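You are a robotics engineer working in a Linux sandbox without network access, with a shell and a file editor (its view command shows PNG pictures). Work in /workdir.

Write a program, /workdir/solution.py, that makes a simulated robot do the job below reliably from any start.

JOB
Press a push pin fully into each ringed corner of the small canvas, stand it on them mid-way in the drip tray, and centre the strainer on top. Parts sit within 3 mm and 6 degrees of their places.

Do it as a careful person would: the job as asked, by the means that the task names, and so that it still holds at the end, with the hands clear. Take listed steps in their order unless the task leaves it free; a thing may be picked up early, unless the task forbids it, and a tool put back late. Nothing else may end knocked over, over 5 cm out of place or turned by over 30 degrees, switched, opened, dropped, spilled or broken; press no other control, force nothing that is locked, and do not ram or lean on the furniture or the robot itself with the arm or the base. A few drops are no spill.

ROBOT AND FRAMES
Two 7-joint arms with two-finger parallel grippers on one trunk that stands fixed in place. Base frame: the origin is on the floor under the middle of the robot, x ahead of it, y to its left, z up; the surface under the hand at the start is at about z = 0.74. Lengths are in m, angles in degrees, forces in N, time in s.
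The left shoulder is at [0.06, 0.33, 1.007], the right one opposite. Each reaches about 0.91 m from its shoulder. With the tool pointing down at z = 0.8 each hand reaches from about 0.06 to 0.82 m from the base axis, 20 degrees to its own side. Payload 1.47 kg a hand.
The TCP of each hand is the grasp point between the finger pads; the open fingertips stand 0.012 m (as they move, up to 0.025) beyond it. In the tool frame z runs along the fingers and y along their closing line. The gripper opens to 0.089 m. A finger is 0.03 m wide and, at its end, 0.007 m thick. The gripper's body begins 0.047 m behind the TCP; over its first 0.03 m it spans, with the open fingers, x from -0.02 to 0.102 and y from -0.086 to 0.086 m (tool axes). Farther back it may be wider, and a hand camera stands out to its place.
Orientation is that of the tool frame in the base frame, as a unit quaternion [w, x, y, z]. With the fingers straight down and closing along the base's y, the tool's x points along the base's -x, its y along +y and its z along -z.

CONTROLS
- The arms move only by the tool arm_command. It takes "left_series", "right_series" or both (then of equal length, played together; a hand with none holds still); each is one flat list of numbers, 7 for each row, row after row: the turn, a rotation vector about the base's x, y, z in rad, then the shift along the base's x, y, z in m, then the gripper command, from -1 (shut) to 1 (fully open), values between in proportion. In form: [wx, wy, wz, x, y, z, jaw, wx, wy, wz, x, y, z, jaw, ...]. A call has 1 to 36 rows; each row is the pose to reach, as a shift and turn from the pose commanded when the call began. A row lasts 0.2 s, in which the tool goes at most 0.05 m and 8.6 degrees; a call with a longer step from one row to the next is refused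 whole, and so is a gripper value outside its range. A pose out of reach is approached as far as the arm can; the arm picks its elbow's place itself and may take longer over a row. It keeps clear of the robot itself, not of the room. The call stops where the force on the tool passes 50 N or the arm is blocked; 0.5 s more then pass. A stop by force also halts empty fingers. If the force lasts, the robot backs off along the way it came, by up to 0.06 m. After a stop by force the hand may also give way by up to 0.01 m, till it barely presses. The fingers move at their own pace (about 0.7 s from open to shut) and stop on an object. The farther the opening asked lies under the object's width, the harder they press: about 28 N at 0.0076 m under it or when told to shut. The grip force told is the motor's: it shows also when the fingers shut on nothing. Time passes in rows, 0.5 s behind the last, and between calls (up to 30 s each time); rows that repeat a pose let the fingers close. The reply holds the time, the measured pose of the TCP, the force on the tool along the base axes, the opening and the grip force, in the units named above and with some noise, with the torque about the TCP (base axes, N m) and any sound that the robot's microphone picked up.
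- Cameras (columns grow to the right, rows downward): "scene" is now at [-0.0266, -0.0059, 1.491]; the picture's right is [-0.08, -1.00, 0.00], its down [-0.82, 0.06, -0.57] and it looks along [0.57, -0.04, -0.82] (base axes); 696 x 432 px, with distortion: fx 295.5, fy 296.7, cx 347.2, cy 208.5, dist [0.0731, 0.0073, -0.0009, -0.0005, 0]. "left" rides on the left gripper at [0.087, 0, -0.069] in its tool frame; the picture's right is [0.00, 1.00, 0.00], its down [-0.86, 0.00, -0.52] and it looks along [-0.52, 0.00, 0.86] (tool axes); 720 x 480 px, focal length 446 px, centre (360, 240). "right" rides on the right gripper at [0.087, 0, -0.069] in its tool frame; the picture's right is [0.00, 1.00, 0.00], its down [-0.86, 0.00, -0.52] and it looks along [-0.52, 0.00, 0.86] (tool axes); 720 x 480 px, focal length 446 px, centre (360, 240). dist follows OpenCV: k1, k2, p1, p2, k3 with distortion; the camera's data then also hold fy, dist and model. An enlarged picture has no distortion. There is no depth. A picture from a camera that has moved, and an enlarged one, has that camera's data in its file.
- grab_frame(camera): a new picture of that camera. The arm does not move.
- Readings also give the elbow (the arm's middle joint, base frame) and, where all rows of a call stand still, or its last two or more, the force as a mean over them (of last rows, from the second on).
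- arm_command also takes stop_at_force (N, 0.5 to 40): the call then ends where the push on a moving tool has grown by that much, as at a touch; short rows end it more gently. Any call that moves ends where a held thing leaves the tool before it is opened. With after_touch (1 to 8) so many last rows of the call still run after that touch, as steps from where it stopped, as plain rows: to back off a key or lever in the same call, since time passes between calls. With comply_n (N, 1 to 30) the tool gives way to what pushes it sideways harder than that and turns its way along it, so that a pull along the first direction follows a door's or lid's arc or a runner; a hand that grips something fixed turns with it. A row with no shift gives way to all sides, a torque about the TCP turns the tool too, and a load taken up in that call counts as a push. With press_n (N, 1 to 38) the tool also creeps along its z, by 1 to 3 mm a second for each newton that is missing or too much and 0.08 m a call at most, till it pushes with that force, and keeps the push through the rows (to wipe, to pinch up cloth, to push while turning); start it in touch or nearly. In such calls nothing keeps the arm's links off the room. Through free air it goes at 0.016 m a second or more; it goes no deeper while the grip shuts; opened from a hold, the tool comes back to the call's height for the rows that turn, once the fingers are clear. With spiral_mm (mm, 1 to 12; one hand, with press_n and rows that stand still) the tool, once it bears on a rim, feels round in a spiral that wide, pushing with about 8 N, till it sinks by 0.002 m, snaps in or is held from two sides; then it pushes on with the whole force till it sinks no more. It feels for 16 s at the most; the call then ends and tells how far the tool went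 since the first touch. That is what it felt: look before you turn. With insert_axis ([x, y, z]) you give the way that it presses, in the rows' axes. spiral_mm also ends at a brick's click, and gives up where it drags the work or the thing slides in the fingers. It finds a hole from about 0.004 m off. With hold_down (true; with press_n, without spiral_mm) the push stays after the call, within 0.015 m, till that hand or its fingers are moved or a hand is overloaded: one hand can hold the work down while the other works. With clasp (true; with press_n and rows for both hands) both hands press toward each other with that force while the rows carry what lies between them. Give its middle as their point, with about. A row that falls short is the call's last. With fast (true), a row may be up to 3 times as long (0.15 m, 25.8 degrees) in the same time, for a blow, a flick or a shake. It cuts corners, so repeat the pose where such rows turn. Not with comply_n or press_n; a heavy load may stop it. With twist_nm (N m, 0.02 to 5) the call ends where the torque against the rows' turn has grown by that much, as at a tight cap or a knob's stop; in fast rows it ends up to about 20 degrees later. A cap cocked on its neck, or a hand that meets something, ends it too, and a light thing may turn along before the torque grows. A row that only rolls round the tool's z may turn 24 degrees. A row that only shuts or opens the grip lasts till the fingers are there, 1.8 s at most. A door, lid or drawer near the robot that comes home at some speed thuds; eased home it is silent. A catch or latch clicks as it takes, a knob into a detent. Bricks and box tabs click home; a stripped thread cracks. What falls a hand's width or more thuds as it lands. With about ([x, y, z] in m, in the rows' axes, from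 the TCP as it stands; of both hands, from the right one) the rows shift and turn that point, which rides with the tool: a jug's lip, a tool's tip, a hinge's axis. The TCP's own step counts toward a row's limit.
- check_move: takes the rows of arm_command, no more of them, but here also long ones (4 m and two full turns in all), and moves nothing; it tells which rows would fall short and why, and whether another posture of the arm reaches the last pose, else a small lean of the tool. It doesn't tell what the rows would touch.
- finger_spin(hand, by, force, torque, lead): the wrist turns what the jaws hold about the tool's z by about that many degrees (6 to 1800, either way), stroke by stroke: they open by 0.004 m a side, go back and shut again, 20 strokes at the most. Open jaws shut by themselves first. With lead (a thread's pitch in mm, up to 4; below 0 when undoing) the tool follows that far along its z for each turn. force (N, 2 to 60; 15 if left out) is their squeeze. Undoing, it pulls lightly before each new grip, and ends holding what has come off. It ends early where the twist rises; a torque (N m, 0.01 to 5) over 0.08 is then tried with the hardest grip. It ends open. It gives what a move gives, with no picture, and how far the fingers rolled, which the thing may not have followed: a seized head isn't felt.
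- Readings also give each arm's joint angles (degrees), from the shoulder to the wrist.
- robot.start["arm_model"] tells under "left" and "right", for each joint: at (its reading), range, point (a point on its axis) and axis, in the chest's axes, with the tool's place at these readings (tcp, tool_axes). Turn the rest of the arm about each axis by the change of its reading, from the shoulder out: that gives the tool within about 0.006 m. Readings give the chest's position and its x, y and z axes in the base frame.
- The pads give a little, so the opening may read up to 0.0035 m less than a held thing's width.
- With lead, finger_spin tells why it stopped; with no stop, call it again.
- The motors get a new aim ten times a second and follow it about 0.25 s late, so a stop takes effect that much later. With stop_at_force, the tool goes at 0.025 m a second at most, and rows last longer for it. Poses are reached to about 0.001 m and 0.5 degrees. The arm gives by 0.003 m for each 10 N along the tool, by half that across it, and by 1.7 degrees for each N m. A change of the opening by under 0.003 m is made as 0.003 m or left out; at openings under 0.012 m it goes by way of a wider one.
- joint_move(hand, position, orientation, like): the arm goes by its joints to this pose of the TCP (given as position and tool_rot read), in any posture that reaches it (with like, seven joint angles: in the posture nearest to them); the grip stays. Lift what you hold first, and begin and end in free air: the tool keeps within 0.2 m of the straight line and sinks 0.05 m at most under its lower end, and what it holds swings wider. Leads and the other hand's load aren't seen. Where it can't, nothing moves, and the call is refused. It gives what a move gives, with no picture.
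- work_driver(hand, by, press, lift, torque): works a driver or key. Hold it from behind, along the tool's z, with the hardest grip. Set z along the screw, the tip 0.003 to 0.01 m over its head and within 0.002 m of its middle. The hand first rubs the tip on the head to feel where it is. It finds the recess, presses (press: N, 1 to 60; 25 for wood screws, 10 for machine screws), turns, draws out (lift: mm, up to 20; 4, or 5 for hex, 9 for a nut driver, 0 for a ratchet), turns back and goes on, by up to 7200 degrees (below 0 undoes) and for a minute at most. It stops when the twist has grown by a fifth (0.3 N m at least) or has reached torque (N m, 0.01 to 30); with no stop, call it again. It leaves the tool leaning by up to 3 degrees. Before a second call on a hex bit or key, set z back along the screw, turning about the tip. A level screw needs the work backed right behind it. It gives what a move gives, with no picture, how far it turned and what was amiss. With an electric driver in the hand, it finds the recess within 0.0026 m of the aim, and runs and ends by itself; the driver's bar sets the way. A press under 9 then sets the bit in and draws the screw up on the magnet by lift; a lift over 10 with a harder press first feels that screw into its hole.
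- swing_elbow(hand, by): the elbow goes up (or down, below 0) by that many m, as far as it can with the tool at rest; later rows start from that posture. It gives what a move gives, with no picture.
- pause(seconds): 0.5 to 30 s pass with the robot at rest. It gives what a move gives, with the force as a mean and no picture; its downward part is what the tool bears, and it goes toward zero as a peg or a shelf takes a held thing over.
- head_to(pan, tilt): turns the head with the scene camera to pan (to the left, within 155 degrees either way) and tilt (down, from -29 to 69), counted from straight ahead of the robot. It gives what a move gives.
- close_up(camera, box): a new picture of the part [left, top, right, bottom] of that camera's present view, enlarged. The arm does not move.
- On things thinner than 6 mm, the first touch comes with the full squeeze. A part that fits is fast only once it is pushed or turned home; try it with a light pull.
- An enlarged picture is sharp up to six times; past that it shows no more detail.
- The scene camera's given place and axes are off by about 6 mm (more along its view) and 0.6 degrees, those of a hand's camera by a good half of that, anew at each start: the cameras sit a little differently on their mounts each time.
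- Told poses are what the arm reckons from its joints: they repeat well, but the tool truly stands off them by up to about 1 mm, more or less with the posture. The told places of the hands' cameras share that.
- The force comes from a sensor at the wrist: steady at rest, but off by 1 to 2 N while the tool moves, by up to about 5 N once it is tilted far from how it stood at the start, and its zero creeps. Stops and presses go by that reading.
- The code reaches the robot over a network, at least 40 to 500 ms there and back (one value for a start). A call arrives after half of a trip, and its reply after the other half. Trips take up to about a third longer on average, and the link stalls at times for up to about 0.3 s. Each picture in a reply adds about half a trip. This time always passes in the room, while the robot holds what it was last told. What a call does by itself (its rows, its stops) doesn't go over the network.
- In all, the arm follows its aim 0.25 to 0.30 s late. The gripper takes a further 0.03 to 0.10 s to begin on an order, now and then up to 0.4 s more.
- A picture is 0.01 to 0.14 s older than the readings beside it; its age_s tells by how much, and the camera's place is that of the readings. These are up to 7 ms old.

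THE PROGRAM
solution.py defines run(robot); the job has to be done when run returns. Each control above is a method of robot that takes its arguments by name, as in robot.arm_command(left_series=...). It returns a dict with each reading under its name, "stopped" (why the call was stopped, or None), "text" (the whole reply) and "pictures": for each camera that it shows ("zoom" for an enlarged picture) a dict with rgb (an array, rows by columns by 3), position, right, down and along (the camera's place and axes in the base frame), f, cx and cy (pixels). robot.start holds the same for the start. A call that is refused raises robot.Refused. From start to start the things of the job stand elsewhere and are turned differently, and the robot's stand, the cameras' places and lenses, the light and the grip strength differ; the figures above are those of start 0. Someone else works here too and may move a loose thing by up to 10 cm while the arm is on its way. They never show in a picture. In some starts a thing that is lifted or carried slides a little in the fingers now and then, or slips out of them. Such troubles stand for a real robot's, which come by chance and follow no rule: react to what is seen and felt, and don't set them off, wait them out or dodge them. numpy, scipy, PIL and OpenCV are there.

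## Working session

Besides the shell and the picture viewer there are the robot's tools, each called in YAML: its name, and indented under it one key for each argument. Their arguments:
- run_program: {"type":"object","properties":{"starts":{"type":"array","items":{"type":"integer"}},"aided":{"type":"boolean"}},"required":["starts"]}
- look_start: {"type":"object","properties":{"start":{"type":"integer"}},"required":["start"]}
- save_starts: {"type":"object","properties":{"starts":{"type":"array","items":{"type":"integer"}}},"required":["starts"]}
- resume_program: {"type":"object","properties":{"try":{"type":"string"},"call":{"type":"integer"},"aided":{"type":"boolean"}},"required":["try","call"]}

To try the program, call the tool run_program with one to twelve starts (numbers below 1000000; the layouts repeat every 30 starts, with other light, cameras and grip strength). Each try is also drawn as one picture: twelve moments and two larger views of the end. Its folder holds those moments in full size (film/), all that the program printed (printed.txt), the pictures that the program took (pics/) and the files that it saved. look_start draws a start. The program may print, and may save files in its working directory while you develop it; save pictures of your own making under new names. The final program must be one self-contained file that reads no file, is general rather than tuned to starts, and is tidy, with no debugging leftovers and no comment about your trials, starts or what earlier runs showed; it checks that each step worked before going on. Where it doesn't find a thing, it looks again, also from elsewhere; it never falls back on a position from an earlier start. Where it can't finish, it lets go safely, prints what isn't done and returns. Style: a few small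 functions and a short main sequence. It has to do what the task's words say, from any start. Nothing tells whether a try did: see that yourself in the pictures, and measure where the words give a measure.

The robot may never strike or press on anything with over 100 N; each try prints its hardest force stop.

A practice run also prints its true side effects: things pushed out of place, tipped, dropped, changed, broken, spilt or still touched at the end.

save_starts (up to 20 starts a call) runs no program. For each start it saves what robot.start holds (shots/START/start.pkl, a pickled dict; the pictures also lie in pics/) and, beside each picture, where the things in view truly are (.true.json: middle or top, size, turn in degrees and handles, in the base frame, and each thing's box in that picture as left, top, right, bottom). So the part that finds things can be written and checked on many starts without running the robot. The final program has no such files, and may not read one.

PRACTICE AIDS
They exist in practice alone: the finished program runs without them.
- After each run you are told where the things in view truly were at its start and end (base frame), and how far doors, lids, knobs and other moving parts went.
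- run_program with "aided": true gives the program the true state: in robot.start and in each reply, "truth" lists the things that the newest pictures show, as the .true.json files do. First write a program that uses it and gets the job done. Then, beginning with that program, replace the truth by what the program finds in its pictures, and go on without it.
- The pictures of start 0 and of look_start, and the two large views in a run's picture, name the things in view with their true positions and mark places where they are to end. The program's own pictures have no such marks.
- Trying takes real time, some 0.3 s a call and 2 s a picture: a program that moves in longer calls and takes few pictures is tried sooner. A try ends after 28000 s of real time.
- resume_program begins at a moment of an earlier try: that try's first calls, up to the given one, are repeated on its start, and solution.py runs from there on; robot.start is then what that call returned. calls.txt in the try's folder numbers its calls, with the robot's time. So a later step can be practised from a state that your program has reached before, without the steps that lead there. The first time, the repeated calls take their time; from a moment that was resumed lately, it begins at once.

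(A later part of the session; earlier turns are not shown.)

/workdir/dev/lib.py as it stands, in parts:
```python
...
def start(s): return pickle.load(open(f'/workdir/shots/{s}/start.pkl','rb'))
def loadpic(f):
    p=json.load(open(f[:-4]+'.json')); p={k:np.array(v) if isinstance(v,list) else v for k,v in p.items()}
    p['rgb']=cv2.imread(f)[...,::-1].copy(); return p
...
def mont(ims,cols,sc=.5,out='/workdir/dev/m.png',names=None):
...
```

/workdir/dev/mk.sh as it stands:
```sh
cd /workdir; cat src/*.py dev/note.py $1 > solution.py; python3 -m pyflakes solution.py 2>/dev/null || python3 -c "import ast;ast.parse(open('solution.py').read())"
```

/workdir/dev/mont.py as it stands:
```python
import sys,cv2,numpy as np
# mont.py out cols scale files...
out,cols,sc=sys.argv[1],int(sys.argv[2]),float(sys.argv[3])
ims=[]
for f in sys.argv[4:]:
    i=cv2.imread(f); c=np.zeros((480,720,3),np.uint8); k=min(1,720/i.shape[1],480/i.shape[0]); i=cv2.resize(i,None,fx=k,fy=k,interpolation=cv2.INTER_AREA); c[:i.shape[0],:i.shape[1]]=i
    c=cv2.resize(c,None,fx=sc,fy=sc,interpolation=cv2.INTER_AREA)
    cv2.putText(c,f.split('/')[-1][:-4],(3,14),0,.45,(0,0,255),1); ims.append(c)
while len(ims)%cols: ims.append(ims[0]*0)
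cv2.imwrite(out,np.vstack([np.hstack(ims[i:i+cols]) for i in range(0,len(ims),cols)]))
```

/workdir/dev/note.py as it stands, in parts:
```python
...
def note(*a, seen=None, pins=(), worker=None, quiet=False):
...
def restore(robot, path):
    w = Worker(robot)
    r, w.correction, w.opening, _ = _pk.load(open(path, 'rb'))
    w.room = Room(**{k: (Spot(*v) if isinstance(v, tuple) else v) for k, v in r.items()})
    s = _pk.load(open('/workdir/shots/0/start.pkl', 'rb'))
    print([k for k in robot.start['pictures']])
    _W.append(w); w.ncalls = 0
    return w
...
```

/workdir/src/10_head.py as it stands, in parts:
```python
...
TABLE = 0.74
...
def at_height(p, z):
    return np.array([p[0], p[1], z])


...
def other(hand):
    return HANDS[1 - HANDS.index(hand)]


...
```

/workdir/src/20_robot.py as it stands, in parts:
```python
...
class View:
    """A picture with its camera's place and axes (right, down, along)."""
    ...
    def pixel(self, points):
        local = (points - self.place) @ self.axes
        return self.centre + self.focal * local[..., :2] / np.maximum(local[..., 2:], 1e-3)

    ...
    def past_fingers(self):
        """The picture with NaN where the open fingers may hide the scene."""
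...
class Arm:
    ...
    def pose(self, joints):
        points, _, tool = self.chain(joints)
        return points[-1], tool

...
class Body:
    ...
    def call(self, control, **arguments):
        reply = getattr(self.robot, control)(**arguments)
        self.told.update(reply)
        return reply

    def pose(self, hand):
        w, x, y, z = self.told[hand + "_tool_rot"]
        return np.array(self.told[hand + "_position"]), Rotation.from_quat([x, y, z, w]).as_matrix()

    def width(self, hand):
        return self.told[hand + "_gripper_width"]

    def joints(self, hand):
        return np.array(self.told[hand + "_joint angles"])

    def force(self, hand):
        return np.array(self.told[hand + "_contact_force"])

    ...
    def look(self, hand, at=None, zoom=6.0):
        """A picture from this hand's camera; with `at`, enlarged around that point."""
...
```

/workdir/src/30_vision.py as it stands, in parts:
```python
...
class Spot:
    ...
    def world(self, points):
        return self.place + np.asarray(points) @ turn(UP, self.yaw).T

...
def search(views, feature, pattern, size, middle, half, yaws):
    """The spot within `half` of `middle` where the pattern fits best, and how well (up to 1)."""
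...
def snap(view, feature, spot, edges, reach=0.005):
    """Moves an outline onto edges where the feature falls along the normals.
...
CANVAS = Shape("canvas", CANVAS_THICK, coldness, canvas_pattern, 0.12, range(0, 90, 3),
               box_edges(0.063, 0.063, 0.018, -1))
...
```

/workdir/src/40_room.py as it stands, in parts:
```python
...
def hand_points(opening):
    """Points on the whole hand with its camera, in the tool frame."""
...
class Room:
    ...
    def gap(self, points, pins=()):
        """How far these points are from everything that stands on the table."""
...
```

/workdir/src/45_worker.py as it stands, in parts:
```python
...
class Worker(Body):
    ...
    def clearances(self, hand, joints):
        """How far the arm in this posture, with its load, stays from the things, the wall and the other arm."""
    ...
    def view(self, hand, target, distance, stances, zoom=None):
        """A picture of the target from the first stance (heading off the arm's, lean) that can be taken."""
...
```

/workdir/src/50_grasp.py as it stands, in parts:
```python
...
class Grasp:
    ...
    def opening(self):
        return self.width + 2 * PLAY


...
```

```bash
cd /workdir && cat runs/024_start8/log.txt | cut -c1-330; ls runs/024_start8/pics | tail
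```

```text
[0 605s r459] [  7.9 -37.1   7.5 167.1  73.3  45.5 133.5] [ 20.   28.7   0.   99.4  65.6  53.3 -22.7] (array([ 0.3515, -0.1425,  0.9278]), array([[-0.9416, -0.2383,  0.2379],
       [ 0.0019,  0.7027,  0.7115],
       [-0.3367,  0.6704, -0.6612]])) [0.6039 0.0156 0.8605] 0.0167 26.3
[0 605s r459] 0 [ 0.352  -0.1425  0.9281] [ 0.2389  0.7112 -0.6612] [0.034 0.501 0.39  0.237 0.654]
[0 605s r459] 1 [ 0.3759 -0.125   0.9448] [ 0.2091  0.7302 -0.6505] [0.041 0.469 0.35  0.252 0.644]
[0 605s r459] 2 [ 0.4014 -0.1081  0.9577] [ 0.1811  0.7461 -0.6407] [0.046 0.438 0.319 0.263 0.633]
[0 605s r459] 3 [ 0.428  -0.0916  0.9666] [ 0.1548  0.7591 -0.6323] [0.051 0.41  0.297 0.27  0.623]
[0 605s r459] 4 [ 0.4553 -0.0755  0.9713] [ 0.13    0.7694 -0.6254] [0.055 0.388 0.28  0.274 0.611]
[0 605s r459] 5 [ 0.4827 -0.0598  0.9717] [ 0.1066  0.7769 -0.6205] [0.056 0.371 0.27  0.273 0.599]
[0 605s r459] 6 [ 0.5097 -0.0443  0.9677] [ 0.0843  0.7819 -0.6177] [0.056 0.356 0.271 0.269 0.587]
[0 605s r459] 7 [ 0.5359 -0.029   0.9595] [ 0.0629  0.7843 -0.6172] [0.056 0.346 0.276 0.261 0.574]
[0 605s r459] 8 [ 0.5607 -0.0139  0.9471] [ 0.042   0.7843 -0.619 ] [0.054 0.34  0.29  0.249 0.561]
[0 605s r459] 9 [0.5835 0.001  0.9307] [ 0.0214  0.7819 -0.6231] [0.047 0.337 0.314 0.233 0.547]
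[0 605s r459] 10 [0.6039 0.0156 0.9105] [ 0.0007  0.7771 -0.6293] [0.038 0.338 0.344 0.208 0.533]
[1 606s r461] heard: thud
[1 606s r461] STOP stopped in row 3 (right hand): the held thing left the tool; the commanded pose is now the measured one
[2 606s r462] 0 stopped in row 3 (right hand): the held thing left the tool; the commanded pose is now the measured one 0.0 [ 0.   0.2 -0.8] [0.07, -0.02, 0.0] [array([  57.9, -131.2,  145.4])] [  9.6 -30.9   6.5 160.6  72.6  45.7 117.8]
496_right.json
496_right.png
```

```bash
cd /workdir && cat src/30_vision.py; cat dev/lib.py
```

```text
# ---------------------------------------------------------------- flat things

@dataclass
class Spot:
    """Where a thing stands: the middle of its top and its turn about the vertical."""
    place: np.ndarray
    yaw: float = 0.0

    def world(self, points):
        return self.place + np.asarray(points) @ turn(UP, self.yaw).T

    def local(self, points):
        return (points - self.place) @ turn(UP, self.yaw)


def ratio(rgb, a, b):
    return np.log((rgb[..., a] + 12) / (rgb[..., b] + 12))


def warmth(rgb):
    """High on wood and cork; low on fabric, metal and the tray."""
    return ratio(rgb, 0, 2)


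def coldness(rgb):
    return -warmth(rgb)


def redness(rgb):
    return ratio(rgb, 0, 1)


def lightness(rgb):
    return np.log(rgb[..., 0] + 12)


def whiteness(rgb):
    return np.log(rgb[..., 2] + 12)


def greenness(rgb):
    """Above zero on the pins, but not on lime or teal paint."""
    return np.minimum(ratio(rgb, 1, 0) - 0.3, ratio(rgb, 1, 2) - 0.17)


def canvas_pattern(u, v):
    far, near = np.maximum(abs(u), abs(v)), np.minimum(abs(u), abs(v))
    white = (far < OPENING_HALF) | ((far > 0.063) & (far < CANVAS_HALF) & (near < 0.05))
    return np.where(far < CANVAS_HALF + 0.008, white, np.nan)


def box_pattern(half_u, half_v, border, depth=1.0):
    def pattern(u, v):
        outside = np.maximum(abs(u) - half_u, abs(v) - half_v)
        return np.where((outside < border) & (outside > -depth), outside < 0, np.nan)
    return pattern


def disc_pattern(u, v):
    return np.where(np.hypot(u, v) < STRAINER_RADIUS + 0.014, np.hypot(u, v) < STRAINER_RADIUS, np.nan)


def bowl_pattern(u, v):
    radius = np.hypot(u, v)
    return np.where((radius < STRAINER_RADIUS) & (radius > 0.007), (radius > STRAINER_BOWL) | (radius < 0.017), np.nan)


def leaflet_pattern(u, v):
    return np.where((abs(u) < LEAFLET_HALF + 0.01) & (abs(v) < 0.022), (v > 0) & (abs(u) < LEAFLET_HALF), np.nan)


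def top_view(views, middle, half, cell=0.002):
    """The level of `middle` as seen from above, out of the steepest views; NaN where unseen."""
    steps = np.arange(-half, half + cell / 2, cell)
    points = middle + np.stack(np.meshgrid(steps, steps, [0.0]), -1)[:, :, 0]
    picture = np.full(points.shape, np.nan, np.float32)
    best = np.zeros(points.shape[:2])
    for view in views:
        colours = view.sample(view.past_fingers(), points)
        steep = unit(view.place - points)[..., 2] * np.isfinite(colours[..., 0])
        picture[steep > best] = colours[steep > best]
        best = np.maximum(best, steep)
    return picture, points


def search(views, feature, pattern, size, middle, half, yaws):
    """The spot within `half` of `middle` where the pattern fits best, and how well (up to 1)."""
    cell, cells = 0.002, int(size / 0.002)
    picture, points = top_view(views, middle, half + cells * cell, cell)
    seen = np.isfinite(picture[..., 0]).astype(np.float32)
    values = np.nan_to_num(feature(picture) - np.nanmedian(feature(picture)))
    steps = np.arange(-cells, cells + 1) * cell
    grid = np.stack(np.meshgrid(steps, steps, [0.0]), -1)[:, :, 0]
    best = None, 0.0
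    for yaw in yaws:
        wanted = pattern(*np.moveaxis(grid @ turn(UP, yaw), -1, 0)[:2])
        used, wanted = np.isfinite(wanted), np.nan_to_num(wanted)
        count, total, squares, inside, product = (
            cv2.matchTemplate(image, kernel.astype(np.float32), cv2.TM_CCORR) for image, kernel in
            ((seen, used), (values, used), (values ** 2, used), (seen, wanted), (values, wanted)))
        count = np.maximum(count, 1)
        spread = (squares - total ** 2 / count + count * 0.02 ** 2) * (inside - inside ** 2 / count)
        score = (product - total * inside / count) / np.sqrt(np.maximum(spread, 1e-3))
        score *= np.minimum(1, count / (0.8 * used.sum())) ** 2
        row, column = np.unravel_index(score.argmax(), score.shape)
        if score[row, column] > best[1]:
            best = Spot(points[row + cells, column + cells], yaw), float(score[row, column])
    return best


def box_edges(half_u, half_v, corner=0.006, facing=1):
    """Points along a rectangle's sides, short of the corners, and their normals."""
    points, normals = [], []
    for k, (out, along) in enumerate([(half_u, half_v), (half_v, half_u)] * 2):
        for s in np.linspace(corner - along, along - corner, 24):
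            points.append(out * level(90 * k) + s * level(90 * k + 90))
            normals.append(facing * level(90 * k))
    return np.array(points), np.array(normals)


def circle_edges(radius, facing=1):
    normals = level(np.arange(0, 360, 6.0))
    return radius * normals, facing * normals


def snap(view, feature, spot, edges, reach=0.005):
    """Moves an outline onto edges where the feature falls along the normals.

    Returns the spot and the share of the outline that lies on such an edge.
    """
    local, local_normals = edges
    blur = max(0.6, 0.0003 * view.focal / np.linalg.norm(spot.place - view.place))
    image = cv2.GaussianBlur(feature(view.past_fingers()), None, blur)
    for span in (reach, 0.002):
        points, normals = spot.world(local), local_normals @ turn(UP, spot.yaw).T
        steps = np.linspace(-span, span, 81)
        profiles = view.sample(image, points[:, None] + steps[:, None] * normals[:, None])
        slopes = np.nan_to_num(-ndimage.gaussian_filter1d(profiles, 0.0003 / (span / 40), order=1))
        peak = slopes.max(1, keepdims=True)
        weights = np.maximum(slopes - 0.7 * peak, 0) + 1e-12
        offsets = weights @ steps / weights.sum(1)
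        found = peak[:, 0] > max(0.25 * np.percentile(peak, 75), 0.6 * span / 40 / 0.02)
        if found.sum() < 8:
            return spot, 0.0
        arms = points - spot.place
        design = np.column_stack([normals[:, :2], np.cross(arms, normals)[:, 2], (arms * normals).sum(1)])[found]
        fit = least_squares(lambda x: np.r_[(design @ x - offsets[found]) * 1e3, x * [20, 20, 5, 20]], np.zeros(4),
                            loss="soft_l1", f_scale=0.2)
        spot = Spot(spot.place + [*fit.x[:2], 0], spot.yaw + np.degrees(fit.x[2]))
        local = local * (1 + np.clip(fit.x[3], -0.04, 0.04))
    return spot, np.sum(np.abs(fit.fun[:-4]) < 0.6) / len(local)


@dataclass
class Shape:
    """How a flat thing is recognised."""
    name: str
    height: float
    feature: object
    pattern: object
    size: float
    yaws: object
    edges: tuple
    least_score: float = 0.6
    least_share: float = 0.45

    def find(self, views, near=WORK_MIDDLE, half=WORK_HALF):
        spot, score = search(views, self.feature, self.pattern, self.size,
                             at_height(near, TABLE + self.height), half, self.yaws)
        if score < self.least_score:
            return None
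        spot, share = max((snap(view, self.feature, spot, self.edges) for view in views), key=lambda fit: fit[1])
        return spot if share >= self.least_share else None


CANVAS = Shape("canvas", CANVAS_THICK, coldness, canvas_pattern, 0.12, range(0, 90, 3),
               box_edges(0.063, 0.063, 0.018, -1))
CANVAS_FRONT = Shape("standing canvas", FRONT - TABLE, whiteness, box_pattern(CANVAS_HALF, CANVAS_HALF, 0.012, 0.04), 0.125,
                     range(0, 90, 3), box_edges(CANVAS_HALF, CANVAS_HALF))
TRAY = Shape("drip tray", TRAY_HEIGHT - 0.001, coldness, box_pattern(TRAY_HALF, TRAY_HALF, 0.016, 0.025), 0.17,
             range(0, 90, 3), box_edges(TRAY_HALF, TRAY_HALF, 0.018))
CORK = Shape("cork block", CORK_HEIGHT, redness, box_pattern(*CORK_HALF, 0.012), 0.096, range(0, 180, 3),
             box_edges(*CORK_HALF), 0.5, 0.0)
STRAINER = Shape("strainer", STRAINER_RIM, coldness, disc_pattern, 0.042, [0], circle_edges(STRAINER_RADIUS))
STRAINER_ON_TOP = Shape("strainer", FRONT - TABLE + STRAINER_RIM, lightness, bowl_pattern, 0.032, [0],
                        circle_edges(STRAINER_BOWL, -1), 0.45)
LEAFLET = Shape("leaflet", 0.0, coldness, leaflet_pattern, 0.222, range(-70, 26, 2),
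                (np.outer(np.linspace(-0.19, 0.19, 60), level(0)), np.tile(level(-90), (60, 1))), 0.6, 0.3)


def ring_places(canvas):
    return canvas.world(RING_OFFSET * CORNERS)


def find_ring(view, near, reach=0.003):
    """The middle of the ring at about this place, or None."""
    outer, inner = circle_edges(0.006, -1), circle_edges(0.0045)
    spot, share = snap(view, lightness, Spot(near), outer, reach)
    if share > 0.6:
        again, share = snap(view, lightness, spot, inner, 0.0012)
        if share > 0.6:
            return (spot.place + again.place) / 2
    return None


def camera_correction(sightings, canvas):
    """The camera's offset on its mount, from [(picture, ring number, pixel)], and the misfit in px."""
    def misfit(x):
        rings = ring_places(Spot(canvas.place + x[6:9], canvas.yaw + np.degrees(x[9])))
        views = {id(picture): View(dict(picture, rgb=np.zeros(0)), x[:6]) for picture, _, _ in sightings}
        errors = [views[id(picture)].pixel(rings[k]) - pixel for picture, k, pixel in sightings]
        return np.r_[np.ravel(errors), x[:3] / 0.01, x[3:6] / 0.012, x[8] / 0.001]
    fit = least_squares(misfit, np.zeros(10), x_scale=0.001)
    return fit.x[:6], np.sqrt(np.mean(fit.fun[:-7] ** 2))
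import glob,pickle,json
for _f in sorted(glob.glob('/workdir/src/*.py')): exec(compile(open(_f).read(),_f,'exec'))
np.set_printoptions(precision=4,suppress=True,linewidth=170)
def start(s): return pickle.load(open(f'/workdir/shots/{s}/start.pkl','rb'))
def loadpic(f):
    p=json.load(open(f[:-4]+'.json')); p={k:np.array(v) if isinstance(v,list) else v for k,v in p.items()}
    p['rgb']=cv2.imread(f)[...,::-1].copy(); return p
def data(run):
    meta,T=pickle.load(open(f'/workdir/runs/{run}/data.pkl','rb'))
    for k,(h,p,at) in meta.items(): p['rgb']=cv2.imdecode(p['rgb'],1)
    return meta,T
def mont(ims,cols,sc=.5,out='/workdir/dev/m.png',names=None):
    o=[]
    for k,i in enumerate(ims):
        i=np.nan_to_num(i)
        if i.ndim==2: i=np.dstack([i]*3)
        i=cv2.resize(np.clip(i,0,255).astype(np.uint8),None,fx=sc,fy=sc,interpolation=cv2.INTER_AREA)
        if names: cv2.putText(i,str(names[k]),(3,14),0,.45,(255,0,0),1)
        o.append(i)
    H=max(i.shape[0] for i in o);W=max(i.shape[1] for i in o)
    o=[np.pad(i,((0,H-i.shape[0]),(0,W-i.shape[1]),(0,0))) for i in o]
    while len(o)%cols:o.append(o[0]*0)
    cv2.imwrite(out,np.vstack([np.hstack(o[i:i+cols]) for i in range(0,len(o),cols)])[...,::-1])
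```

```bash
cd /workdir && ls runs/023_start10/pics | grep png | tail -42 | tr '\n' ' '; echo; cat > dev/t20.py <<'EOF'
exec(open('/workdir/dev/lib.py').read())
import sys
ims=[]
for run,name,near in (('023_start8','512_left',(0.4613,-0.1037)),('023_start10',sys.argv[1],(0.4541,-0.1566))):
    corr=pickle.load(open(f'runs/{run}/pins.pkl','rb'))[1]['left']
    v=View(loadpic(f'runs/{run}/pics/{name}.png'),corr)
    S=CANVAS
    for half in (0.01,0.03):
        spot,score=search([v],S.feature,S.pattern,S.size,at_height(near,TABLE+S.height),half,S.yaws)
        s2,share=snap(v,S.feature,spot,S.edges)
        print(run,half,spot,round(score,2),s2,share)
    im=np.ascontiguousarray(v.past_fingers()); im=np.nan_to_num(im).astype(np.uint8)
    for q in v.pixel(s2.world(S.edges[0])): cv2.circle(im,tuple(int(x) for x in q),2,(255,0,0),-1)
    ims.append(im)
mont(ims,2,1)
EOF
```

```text
490_left.png 494_left.png 499_right.png 501_right.png 505_left.png 508_left.png 512_left.png 517_right.png 519_right.png 523_left.png 525_left.png 530_left.png 535_right.png 537_right.png 541_left.png 543_left.png 547_left.png 553_right.png 555_right.png 559_left.png 561_left.png 565_left.png 570_right.png 572_right.png 577_left.png 579_left.png 583_left.png 588_right.png 590_right.png 594_left.png 596_left.png 601_left.png 606_right.png 608_right.png 612_left.png 614_left.png 618_left.png 623_right.png 626_right.png 630_left.png 632_left.png 636_left.png 
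```

```bash
cd /workdir && python3 dev/t20.py 494_left
```

```text
023_start8 0.01 Spot(place=array([ 0.4573, -0.1037,  0.757 ]), yaw=9) 0.51 Spot(place=array([ 0.4556, -0.1021,  0.757 ]), yaw=np.float64(9.700361851060164)) 0.75
023_start8 0.03 Spot(place=array([ 0.4573, -0.1037,  0.757 ]), yaw=9) 0.51 Spot(place=array([ 0.4556, -0.1021,  0.757 ]), yaw=np.float64(9.700361851080789)) 0.75
023_start10 0.01 Spot(place=array([ 0.4561, -0.1566,  0.757 ]), yaw=33) 0.58 Spot(place=array([ 0.4554, -0.157 ,  0.757 ]), yaw=np.float64(33.28096886552846)) 1.0
023_start10 0.03 Spot(place=array([ 0.4561, -0.1566,  0.757 ]), yaw=33) 0.58 Spot(place=array([ 0.4554, -0.157 ,  0.757 ]), yaw=np.float64(33.28096886525099)) 1.0
```

View /workdir/dev/m.png

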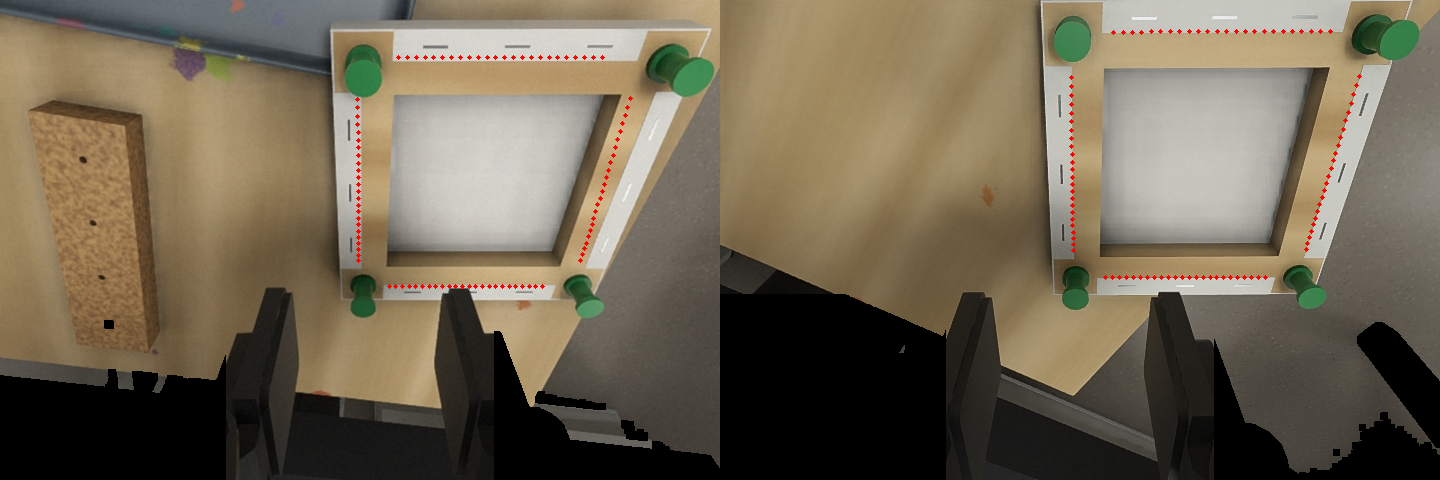

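```bash
cd /workdir && for s in 18 16 20; do echo == $s; grep -n "grasp\|TROUBLE\|survey" runs/023_start$s/log.txt | cut -c1-235 | head -32; done
```

```text
== 18
1:[12 20s r23] survey Spot([374.9 -50.8],46.9) None Spot([604.2  48.1],0.2) Spot([ 623.9 -153.7],0.0) Spot([384.2  95.4],0.3) Spot([502.  245.8],1.5) 4
3:[40 81s r82] survey Spot([373.8 -49.2],46.9) None Spot([605.5  51. ],-0.0) Spot([ 624.  -152.5],0.0) Spot([385.2  97.9],0.3) Spot([502.  248.8],1.6) 4
5:[44 93s r92] grasp left collar 13.5 Pin([480.5 167.2 747.5],[0.75 0.67 0.03]) 0
6:[51 103s r100] TROUBLE the fingers met something on their way to a pin
7:[73 142s r147] survey Spot([373.7 -49.2],46.9) None Spot([605.7  50.5],0.2) Spot([ 624.8 -153. ],0.0) Spot([386.9  94. ],0.4) Spot([502.  248.7],1.6) 7
9:[78 160s r159] grasp right collar 15.8 Pin([487.  -89.6 747.5],[1.   0.08 0.03]) 0
14:[133 241s r247] grasp left body 5.7 Pin([529.3 128.4 751.5],[-1.   -0.09  0.03]) 0
15:[157 280s r285] grasp left collar 15.8 Pin([569.6  90.2 751.5],[ 0.9  -0.44  0.03]) 0
20:[218 364s r388] grasp right collar 13.3 Pin([594.5 -24.4 751.5],[0.94 0.34 0.03]) 0
25:[281 453s r514] grasp left collar 14.2 Pin([480.8 167.3 747.5],[0.75 0.67 0.03]) 0
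26:[288 465s r525] TROUBLE the fingers met something on their way to a pin
27:[311 507s r591] survey Spot([379.4 -51.2],47.4) None Spot([606.6  47.5],0.5) Spot([ 624.7 -152.7],0.0) Spot([387.1  94.2],0.1) Spot([502.  248.6],1.5) 7
29:[315 520s r607] grasp left collar 13.4 Pin([480.7 167.2 747.5],[0.75 0.67 0.03]) 0
30:[325 534s r620] TROUBLE the fingers met something on their way to a pin
31:[347 576s r675] survey Spot([379.6 -51.1],47.4) None Spot([607.5  46.6],0.4) Spot([ 625.  -152.8],0.0) Spot([387.1  94.1],0.1) Spot([502.  248.8],1.6) 7
33:[351 589s r688] grasp left collar 13.4 Pin([480.8 167.2 747.5],[0.75 0.67 0.03]) 0
34:[360 604s r699] TROUBLE the fingers met something on their way to a pin
35:[382 649s r754] survey Spot([379.9 -52.5],47.7) None Spot([607.4  46.3],0.3) Spot([ 624.9 -152.9],0.0) Spot([386.3  94.5],0.2) Spot([502.  248.5],1.6) 7
37:[386 662s r765] grasp left collar 13.3 Pin([480.8 167.2 747.5],[0.74 0.67 0.03]) 0
43:[450 752s r847] survey Spot([381.2 -52. ],47.7) None Spot([608.8  46.3],0.1) Spot([ 624.5 -153.2],0.0) Spot([385.6  97.9],0.3) Spot([502.  248.6],1.6) 4
== 16
1:[12 22s r25] survey Spot([430.4 -24.3],15.2) None Spot([655.7 101.4],-0.0) Spot([596.3 -82. ],0.0) Spot([435.5 148.1],179.4) Spot([546.  312.4],-4.7) 4
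3:[40 80s r93] survey Spot([432.7 -26.1],15.4) None Spot([656.4 100.9],0.0) Spot([599.  -84.6],0.0) Spot([435.8 147.4],179.7) Spot([546.1 310.7],-4.7) 4
5:[44 93s r105] grasp left collar 15.8 Pin([357.9 224.  747.5],[-0.49  0.87  0.03]) 0
10:[113 189s r198] grasp right collar 15.8 Pin([604.8  50.1 751.5],[0.7  0.72 0.03]) 0
15:[179 283s r310] grasp right body 11.8 Pin([638.4  15.8 751.5],[ 0.05 -1.    0.03]) 0
16:[202 318s r347] grasp right collar 15.8 Pin([620.4  60.  751.5],[0.82 0.57 0.03]) 0
23:[287 442s r518] grasp left collar 13.5 Pin([522.8 192.7 747.5],[0.29 0.96 0.03]) 0
24:[296 454s r528] TROUBLE the fingers met something on their way to a pin
25:[319 495s r595] survey Spot([435.3 -27.1],16.0) None Spot([657.  100.7],-0.3) Spot([599.4 -84. ],0.0) Spot([437.4 143.4],180.0) Spot([546.1 310.9],-4.7) 7
27:[323 508s r607] grasp left collar 14.6 Pin([522.9 192.7 747.5],[0.29 0.96 0.03]) 0
35:[416 633s r772] survey Spot([436.7 -25.9],16.4) None Spot([657.1 100.8],-0.3) Spot([599.8 -83.7],0.0) Spot([435.7 147.6],-0.4) Spot([546.1 310.9],-4.7) 4
39:[429 662s r797] TROUBLE the left hand doesn't hold the canvas
40:[444 687s r821] survey Spot([430.2 -14.6],14.1) None Spot([657.1 100.8],-0.3) Spot([599.8 -83.9],-0.0) Spot([435.7 146.9],-0.5) Spot([546.  310.6],-4.7) 4
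== 20
1:[12 18s r31] survey Spot([426.4 -30.5],45.9) None Spot([ 673.3 -110.6],44.5) Spot([ 547.2 -214.9],0.0) Spot([553.3  84.7],135.4) Spot([774.3  80.3],-49.3) 4
3:[40 70s r91] survey Spot([429.4 -27.2],45.9) None Spot([ 676.7 -108.1],44.5) Spot([ 552.5 -211. ],-0.0) Spot([554.3  80.5],135.1) Spot([783.8  65.5],-50.2) 4
5:[54 98s r113] grasp left collar 15.8 Pin([595.9 153.9 747.5],[ 0.09 -1.    0.03]) 0
6:[59 104s r118] TROUBLE a pin is no longer where it was
7:[81 139s r159] survey Spot([429.  -26.7],46.0) None Spot([ 676.7 -108.1],44.5) Spot([ 551.1 -212. ],0.0) Spot([554.   80.7],135.0) Spot([784.   65.6],-50.1) 7
9:[85 151s r168] grasp left collar 15.8 Pin([581.2 211.3 747.5],[-0.37 -0.93  0.03]) 0
14:[150 230s r279] grasp right body 9.5 Pin([ 537.5 -142.7  747.5],[-0.09  1.    0.03]) 0
15:[174 262s r310] grasp right collar 15.8 Pin([ 607.8 -110.7  751.5],[-0.94 -0.35  0.03]) 0
20:[237 344s r421] grasp right body 10.0 Pin([494.4 -96.6 747.5],[-0.33 -0.95  0.03]) 0
21:[262 376s r464] grasp right body 11.9 Pin([ 584.2 -114.5  751.5],[-0.97 -0.24  0.03]) 0
22:[284 400s r493] grasp right collar 13.4 Pin([ 605.2 -111.5  751.5],[-0.94 -0.35  0.03]) 0
27:[349 476s r611] TROUBLE the fingers don't fit round a pin
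28:[371 512s r657] survey Spot([433.4 -28.2],46.1) None Spot([ 677.2 -108.8],44.6) Spot([ 551.1 -212.8],0.0) Spot([556.4  77.5],134.5) Spot([784.   65.7],-50.1) 7
30:[385 541s r686] grasp left body 3.1 Pin([612.6  66.  747.5],[ 0.21 -0.98  0.03]) 0
31:[407 573s r718] grasp right collar 13.4 Pin([ 616.2 -109.1  751.5],[ 0.77 -0.64  0.03]) 0
37:[472 654s r799] survey Spot([435.6 -29.1],45.9) None Spot([ 679.4 -107.9],44.7) Spot([ 551.1 -213.1],0.0) Spot([555.9  77.6],134.4) Spot([785.6  63.3],-50.2) 4
```

```bash
cd /workdir && sed -n 44,53p runs/023_start18/calls.txt; cat > dev/f6.py <<'EOF'
def run(robot):
    w = restore(robot, '/workdir/runs/023_start18/ready.pkl')
    s = _pk.load(open('/workdir/shots/18/start.pkl', 'rb'))
    robot.start['pictures'] = {**s['pictures'], **robot.start['pictures']}
    hand = 'left'
    p, a = w.pose(hand)
    note(p, a, w.width(hand), w.force(hand), w.told['left_torque'], w.joints(hand), robot.start['text'][:300])
    w.opening[hand] = w.width(hand)
    w.look(hand)
    pts = p + hand_points(w.width(hand)) @ a.T
    g = w.room.gap(pts)
    note(g.min(), pts[g.argmin()], hand_points(w.width(hand))[g.argmin()], pts[:, 2].min(), w.clearances(hand, w.joints(hand)))
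    w.call('close_up', camera='scene', box=[180, 100, 360, 212])
    w.view(other(hand), np.array([.49, .16, .75]), .25, [(o, l) for l in (60, 70, 45) for o in (30, 0, 60)], zoom=2)
EOF
sh dev/mk.sh dev/f6.py
```

```text
44 92.9 s close_up
45 95.4 s arm_command
46 97.8 s joint_move
47 98.9 s arm_command
48 99.2 s close_up
49 100.4 s arm_command
50 102.2 s arm_command
51 103.4 s arm_command
52 104.7 s arm_command
53 106.5 s arm_command
```

resume_program:
  try: "023_start18"
  call: 50
  aided: true

```text
start 18: the program ran to its end; ended at 109 s after 5 calls; force stops 0; side effects: drip tray is still touched; picture: runs/025_start18/film.png
truly, at the start (base frame, m): small white canvas middle [0.373, -0.049, 0.748], turned 137.0 degrees; pouring strainer middle [0.624, -0.152, 0.757], turned -8.0 degrees; large push pin middle [0.476, 0.164, 0.747], turned -50.0 degrees; large push pin middle [0.534, 0.13, 0.751], turned 94.0 degrees; large push pin middle [0.481, -0.091, 0.747], turned -87.0 degrees; large push pin middle [0.588, -0.026, 0.751], turned -70.0 degrees; canvas leaflet middle [0.501, 0.346, 0.873], turned 1.0 degrees; cork block middle [0.385, 0.097, 0.75], turned 0.0 degrees; drip tray middle [0.605, 0.052, 0.747], turned 0.0 degrees
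truly, at the end (base frame, m): small white canvas middle [0.373, -0.049, 0.748], turned 137.0 degrees; large push pin middle [0.476, 0.164, 0.747], turned -50.0 degrees; large push pin middle [0.535, 0.13, 0.751], turned 94.0 degrees; large push pin middle [0.481, -0.091, 0.747], turned -87.0 degrees; cork block middle [0.385, 0.097, 0.75], turned 0.0 degrees; drip tray middle [0.606, 0.052, 0.747], turned 0.0 degrees; canvas leaflet middle [0.501, 0.346, 0.873], turned 1.0 degrees; long divider middle [0.855, 0.071, 0.775], turned 0.0 degrees; short divider middle [0.855, 0.039, 0.775], turned 0.0 degrees; medium divider middle [0.855, 0.007, 0.775], turned 0.0 degrees; short divider middle [0.855, -0.025, 0.775], turned 0.0 degrees; slotted block middle [0.855, 0.007, 0.751], turned 0.0 degrees; medium divider middle [0.855, -0.057, 0.775], turned 0.0 degrees
[]
```

```bash
cd /workdir && cat runs/025_start18/log.txt | cut -c1-600; ls runs/025_start18/pics | grep png | tail -4; python3 dev/mont.py /tmp/m.png 3 0.85 $(ls runs/025_start18/pics/*.png | tail -3)
```

```text
[0 102s r54] [0.4853 0.1719 0.7714] [[ 0.7404  0.6717  0.0244]
 [ 0.6714 -0.7408  0.0201]
 [ 0.0316  0.0015 -0.9995]] 0.0228 [0.4 0.  0.5] [0.02, 0.01, 0.0] [ 21.8  16.5  -1.  133.   -2.7  29.6  65.3] time_s: 102.2
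left_position: [0.4853, 0.1719, 0.7714]
left_tool_rot: [-0.005, 0.933, 0.36, 0.015]
left_contact_force: [0.4, 0.0, 0.5]
left_torque: [0.02, 0.01, 0.0]
left_gripper_width: 0.0228
left_finger_force: 0.0
left_joint angles: [21.8, 16.5, -1.0, 133.0, -2.7, 29.6, 65.3]
left_elbow: [0.185, 0.
[1 102s r55] 0.004329565178759424 [0.5024 0.1538 0.7544] [0.     0.0249 0.017 ] 0.7460222950419807 [-0.0138  0.228   0.4113  0.1319  0.0937]
067_left.png
068_zoom.png
072_zoom.png
```

View /tmp/m.png

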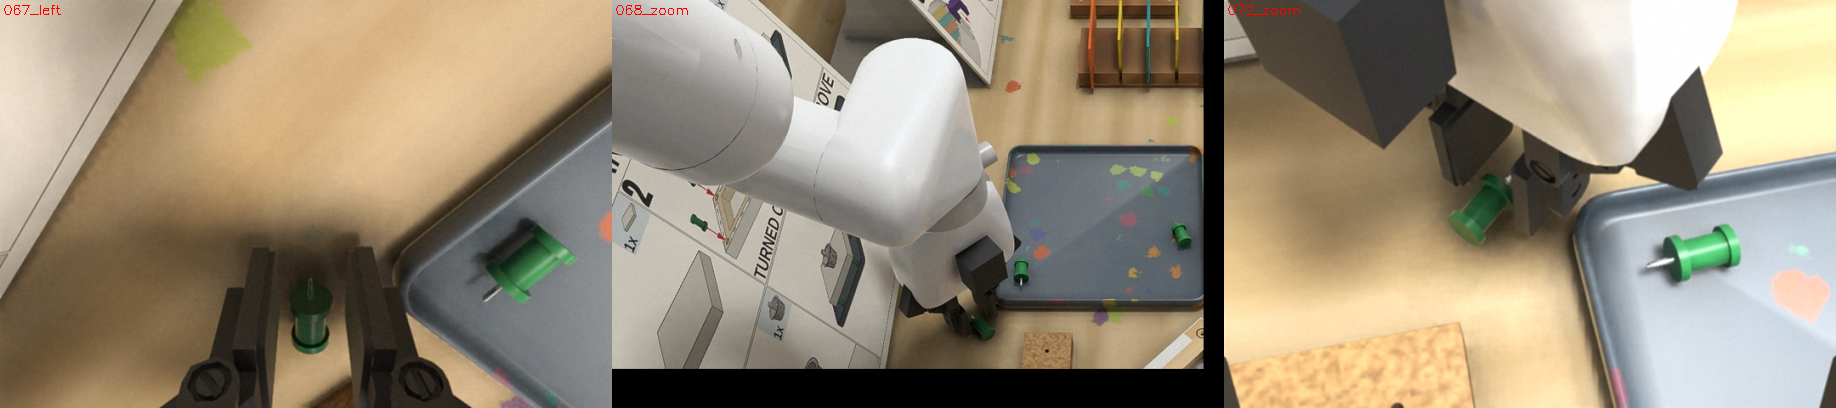

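```bash
cd /workdir && ls runs/023_start18/film; python3 -c "
import cv2
i=cv2.imread('runs/023_start18/film.png'); print(i.shape)"
```

```text
00_0s.png
01_42s.png
02_81s.png
03_109s.png
04_163s.png
05_227s.png
06_317s.png
07_434s.png
08_608s.png
09_712s.png
10_833s.png
11_938s.png
(1000, 1280, 3)
```

View /workdir/runs/023_start18/film.png

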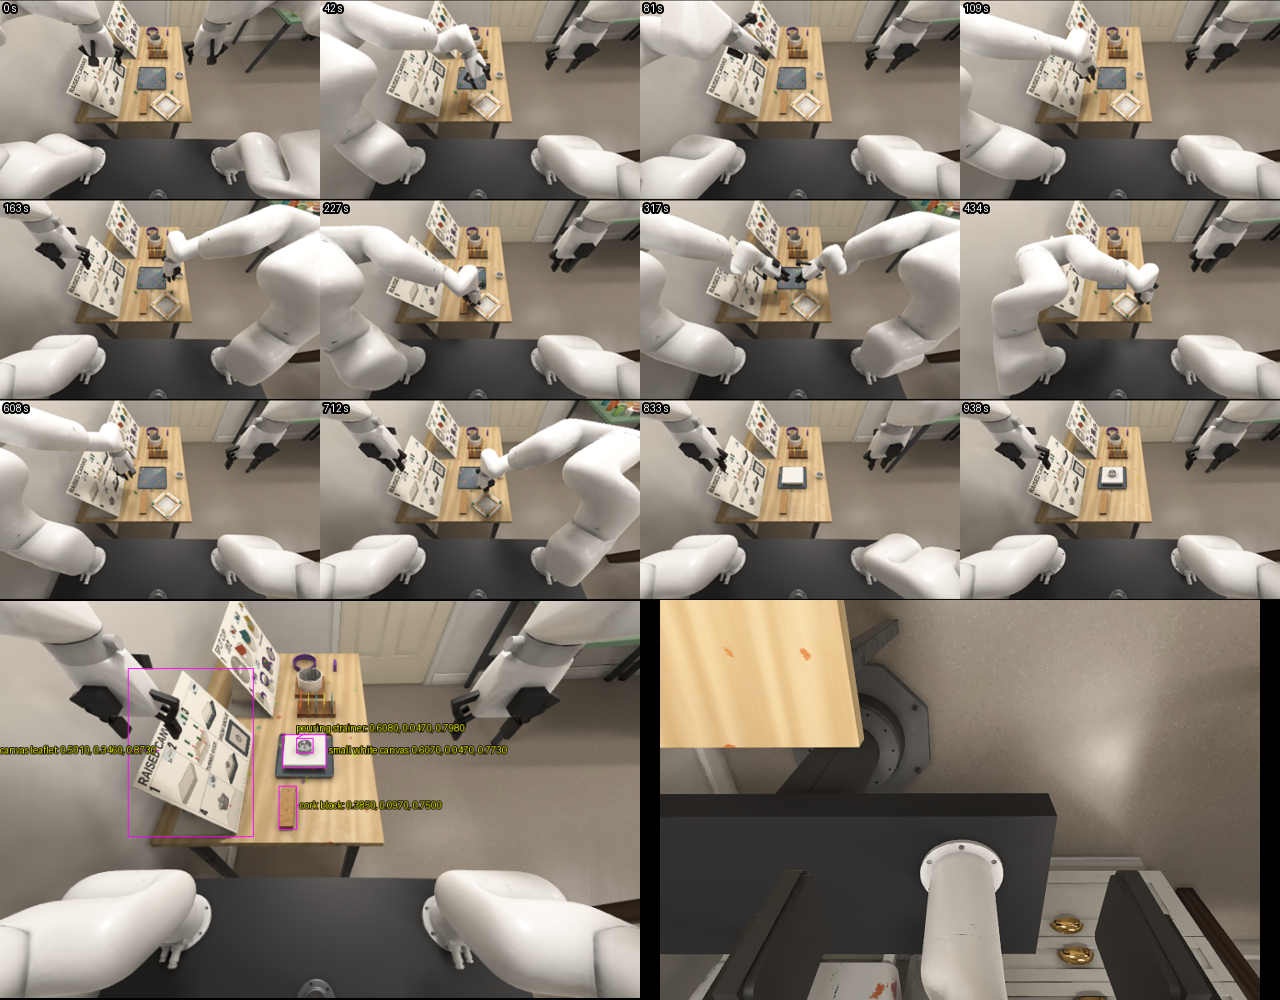

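```bash
cd /workdir && for s in 13 10; do echo == $s; grep -B3 -A1 "can't meet\|no free way" runs/023_start$s/log.txt | cut -c1-200 ; done; echo; for s in 2 6 12 14 15 22; do grep "survey" runs/023_start$s/log.txt | sed -n '2p;$p' | awk -v s=$s '{print s,$0}' | cut -c1-120; done; grep -h "press\|top" runs/023_start{2,6,14}/log.txt | cut -c1-200 | head -30
```

```text
== 13
[71 131s r152] loose [[0.417, -0.15, 0.75], [0.526, 0.123, 0.75], [0.475, 0.158, 0.75], [0.454, 0.169, 0.75], [0.654, 0.011, 0.75]]
[76 148s r163] grasp right body 10.0 Pin([ 407.6 -152.9  747.5],[-0.95 -0.3   0.03]) 0
[97 177s r193] grasp right collar 15.8 Pin([552.8  14.6 751.5],[-0.94  0.35  0.03]) 0
[106 190s r208] TROUBLE the hands can't meet
[132 238s r279] survey Spot([397.7 -54.8],87.9) None Spot([606.1  52.9],0.1) Spot([ 654.1 -144.5],0.0) Spot([387.8  96.7],0.1) Spot([520.  222.9],-1.9) 7
--
[340 541s r674] press True 11.7/0.0 10.7/0.0 8.8/-0.1 8.0/1.9 7.4/3.0 6.7/4.5 6.2/6.5 5.9/8.3 5.0/9.6 4.7/11.5 4.3/13.4 4.0/14.7 3.6/16.6 3.2/17.8 -0.6/13.7
[348 551s r684] top -0.5772545511194246 [ 0.208 -0.367 -0.6  ]
[354 558s r694] grasp right collar 15.8 Pin([569.   13.2 751.5],[0.85 0.53 0.03]) 0
[371 584s r719] TROUBLE the left hand finds no free way
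[399 633s r772] survey Spot([401.8 -53.8],88.0) None Spot([606.4  52.8],0.1) Spot([ 654.6 -143.7],0.0) Spot([387.9  96.5],0.1) Spot([516.  223.2],-1.9) 7
== 10
[261 382s r424] top 0.14845154721434844 [-0.3329 -0.5807  0.1   ]
[268 391s r439] grasp right body 10.0 Pin([653.1 -69.2 747.5],[ 0.89 -0.45  0.03]) 0
[287 419s r472] grasp right collar 15.8 Pin([553.7  -2.1 751.5],[-0.83 -0.56  0.03]) 0
[299 436s r493] TROUBLE the left hand finds no free way
[326 487s r564] survey Spot([388.9 -87. ],18.2) None Spot([606.2  50.4],0.6) Spot([ 684.3 -153.2],0.0) Spot([387.8  95.7],0.3) Spot([556.  224.5],1.4) 7

2 [40 79s r92] survey Spot([477.  -91.3],75.6) None Spot([704.8  51.1],0.2) Spot([ 778.1 -115.4],0.0) Spot([483.8  98.5]
2 [367 560s r651] survey Spot([481.1 -90.7],76.1) None Spot([702.9  48.9],-0.8) Spot([ 777.9 -115.5],0.0) Spot([483.2  9
6 [40 71s r82] survey Spot([432.3 -39.6],57.4) None Spot([ 678.4 -107.3],45.0) Spot([ 572.9 -273.9],0.0) Spot([553.6  75
6 [292 405s r489] survey Spot([436.1 -39.4],57.7) None Spot([ 675.5 -108.3],45.1) Spot([ 572.7 -273.9],0.0) Spot([551.2 
12 [40 78s r95] survey Spot([411.1 -22.2],-0.9) None Spot([656.7  51.8],0.1) Spot([ 653.5 -137.1],0.0) Spot([434.4  96.3
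12 [358 559s r683] survey Spot([418.2 -17.7],-1.0) None Spot([655.9  51.9],0.1) Spot([ 653.4 -137.2],0.0) Spot([436.1  9
14 [41 87s r99] survey Spot([406.5 -65.1],29.0) None Spot([ 675.1 -108.9],45.0) Spot([ 542.2 -207.4],0.0) Spot([555.4  8
14 [306 492s r606] survey Spot([412.3 -61.9],28.5) None Spot([ 675.3 -108.8],45.0) Spot([ 542.4 -207.3],-0.0) Spot([553.
15 [43 70s r87] survey Spot([444.6  55.5],50.9) None Spot([676.9 -35.6],45.1) Spot([ 641.1 -271.5],-0.0) Spot([554.9 151
15 [335 440s r537] survey Spot([449.9  53.4],51.5) None Spot([673.9 -40.2],46.0) Spot([ 641.4 -271.4],0.0) Spot([554.8  
22 [40 70s r95] survey Spot([383.2 -22.4],74.8) None Spot([606.3 102.6],-0.3) Spot([647.2 -70.7],0.0) Spot([385.7 148. ]
22 [312 428s r539] survey Spot([388.4 -22. ],74.8) None Spot([607.3 101.3],-0.3) Spot([647.4 -71. ],0.0) Spot([385.8 146
[94 165s r168] press True 11.8/0.0 10.5/0.3 8.9/0.6 8.5/2.4 7.6/4.2 7.2/4.8 6.6/6.8 6.4/7.2 6.1/9.1 5.3/10.3 5.1/12.4 4.3/15.4 3.8/15.9 3.5/18.7 0.2/13.9
[102 175s r175] top -1.133999645002073 [ 0.537  -0.3894 -1.2   ]
[173 277s r288] press True 12.4/0.0 10.1/0.0 9.1/0.0 8.1/1.9 7.4/3.0 6.7/4.2 6.1/6.9 5.9/8.2 5.0/10.3 4.6/11.0 4.4/13.3 3.9/15.5 3.3/16.8 0.6/14.3
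[181 287s r298] top 0.7305460018485113 [0.5114 0.239  0.7   ]
[261 405s r442] press True 12.6/0.0 9.8/0.3 9.0/-0.1 7.8/-0.1 7.1/2.3 6.7/3.4 6.2/4.7 5.4/6.8 5.1/8.6 4.2/10.5 3.9/11.6 3.8/13.2 3.0/14.1 3.0/16.2 2.4/18.0 -0.8/14.3
[270 416s r456] top 0.33630744784991873 [0.0502 0.5894 0.3   ]
[345 529s r611] press True 11.9/0.0 10.8/0.3 9.5/0.0 8.5/2.3 8.2/2.9 7.9/3.9 7.1/5.0 6.7/7.0 6.2/9.3 5.9/10.2 5.5/10.6 4.8/13.7 4.7/13.2 4.3/15.8 4.2/16.8 4.1/17.6 0.2/15.0
[354 541s r624] top -1.0732127840332255 [-0.238  -0.3553 -1.1   ]
[431 677s r784] strainer on top None [([0.778, -0.115, 0.757], 0, -131.0)]
[460 719s r812] strainer on top Spot([704.6  50.1],0.0) [([0.704, 0.05, 0.799], 0, -116.0)]
[89 154s r154] press True 11.7/0.0 10.7/-0.2 9.8/-0.3 8.6/2.0 7.6/3.1 7.1/4.9 6.7/5.5 6.4/7.4 6.2/9.3 5.3/10.7 5.0/11.9 4.8/13.5 4.1/16.0 3.7/17.9 -0.2/13.9
[97 163s r161] top -0.07651383757198774 [ 0.3643  0.273  -0.1   ]
[148 225s r245] press True 12.2/0.0 10.0/-0.2 9.2/-0.1 7.9/1.5 7.3/3.3 6.7/4.6 6.4/6.1 6.2/7.3 5.9/8.6 4.9/10.6 4.7/11.9 4.2/14.5 3.6/16.1 3.2/17.3 -0.2/13.7
[156 234s r254] top -0.27763029413525353 [-0.3855  0.1994 -0.3   ]
[208 301s r335] press True 12.1/0.0 11.1/0.1 9.0/0.1 8.5/2.6 7.8/4.1 7.2/5.2 6.8/6.7 6.5/8.7 6.0/8.8 5.4/11.4 5.0/13.0 4.6/14.6 4.4/16.1 3.8/18.9 0.1/15.2
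[216 310s r343] top -0.5068554351714879 [ 0.2895  0.8071 -0.6   ]
[270 378s r448] press True 12.0/0.0 10.1/0.1 9.4/0.2 8.4/2.0 7.6/2.8 7.1/4.9 6.6/6.4 6.4/8.3 6.1/9.5 5.4/9.0 5.2/10.3 4.6/13.2 4.2/14.9 4.0/16.6 3.3/17.5 2.8/18.6 -1.0/14.4
[279 388s r460] top -0.6826488809046258 [ 0.3316 -0.1491 -0.7   ]
[336 482s r618] strainer on top None [([0.573, -0.274, 0.757], 0, -107.0)]
[358 510s r648] strainer on top Spot([ 675.8 -109.5],0.0) [([0.677, -0.109, 0.798], 0, -94.0)]
[94 174s r175] press True 11.4/0.0 10.6/0.2 9.0/0.8 8.1/2.7 7.7/3.9 7.2/4.4 6.6/7.2 6.6/7.6 5.8/8.9 5.3/10.9 5.0/13.6 4.5/14.9 4.2/16.8 4.0/17.2 3.4/18.6 -0.6/14.1
[102 185s r185] top -0.06832120225204377 [ 0.7018  0.8107 -0.2   ]
[157 269s r293] press True 11.3/0.0 10.3/-0.1 8.9/1.4 8.8/2.4 7.5/4.6 7.2/5.1 6.9/7.1 6.2/8.5 5.7/11.1 5.1/13.3 4.7/15.9 4.1/16.8 3.6/18.7 -0.1/14.1
[165 280s r304] top 0.07742318622839736 [0.5667 0.6178 0.    ]
[217 358s r405] press True 12.3/0.0 11.6/-0.7 9.4/-0.2 8.7/0.4 7.6/3.4 7.0/3.4 6.6/6.7 6.3/7.9 5.5/9.7 5.2/11.2 4.9/13.0 4.6/14.7 3.7/17.4 3.3/18.1 -0.8/13.7
[225 368s r417] top -0.08179441227877497 [ 0.3241  0.962  -0.2   ]
[285 463s r559] press True 12.4/0.0 11.5/0.4 9.3/0.1 8.1/1.3 6.9/2.9 6.6/5.3 6.3/5.9 6.1/7.1 5.7/8.6 5.0/10.2 4.9/10.5 4.4/12.8 4.1/13.9 3.8/15.5 3.5/16.6 2.9/17.7 1.4/18.5 -2.1/15.8
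[294 476s r575] top -0.6835263925653651 [ 0.0613 -0.3489 -0.7   ]
[359 595s r728] strainer on top None [([0.543, -0.207, 0.757], 0, 71.0)]
[379 627s r759] strainer on top Spot([ 674.8 -107.4],0.0) [([0.676, -0.107, 0.798], 0, 80.0)]
```

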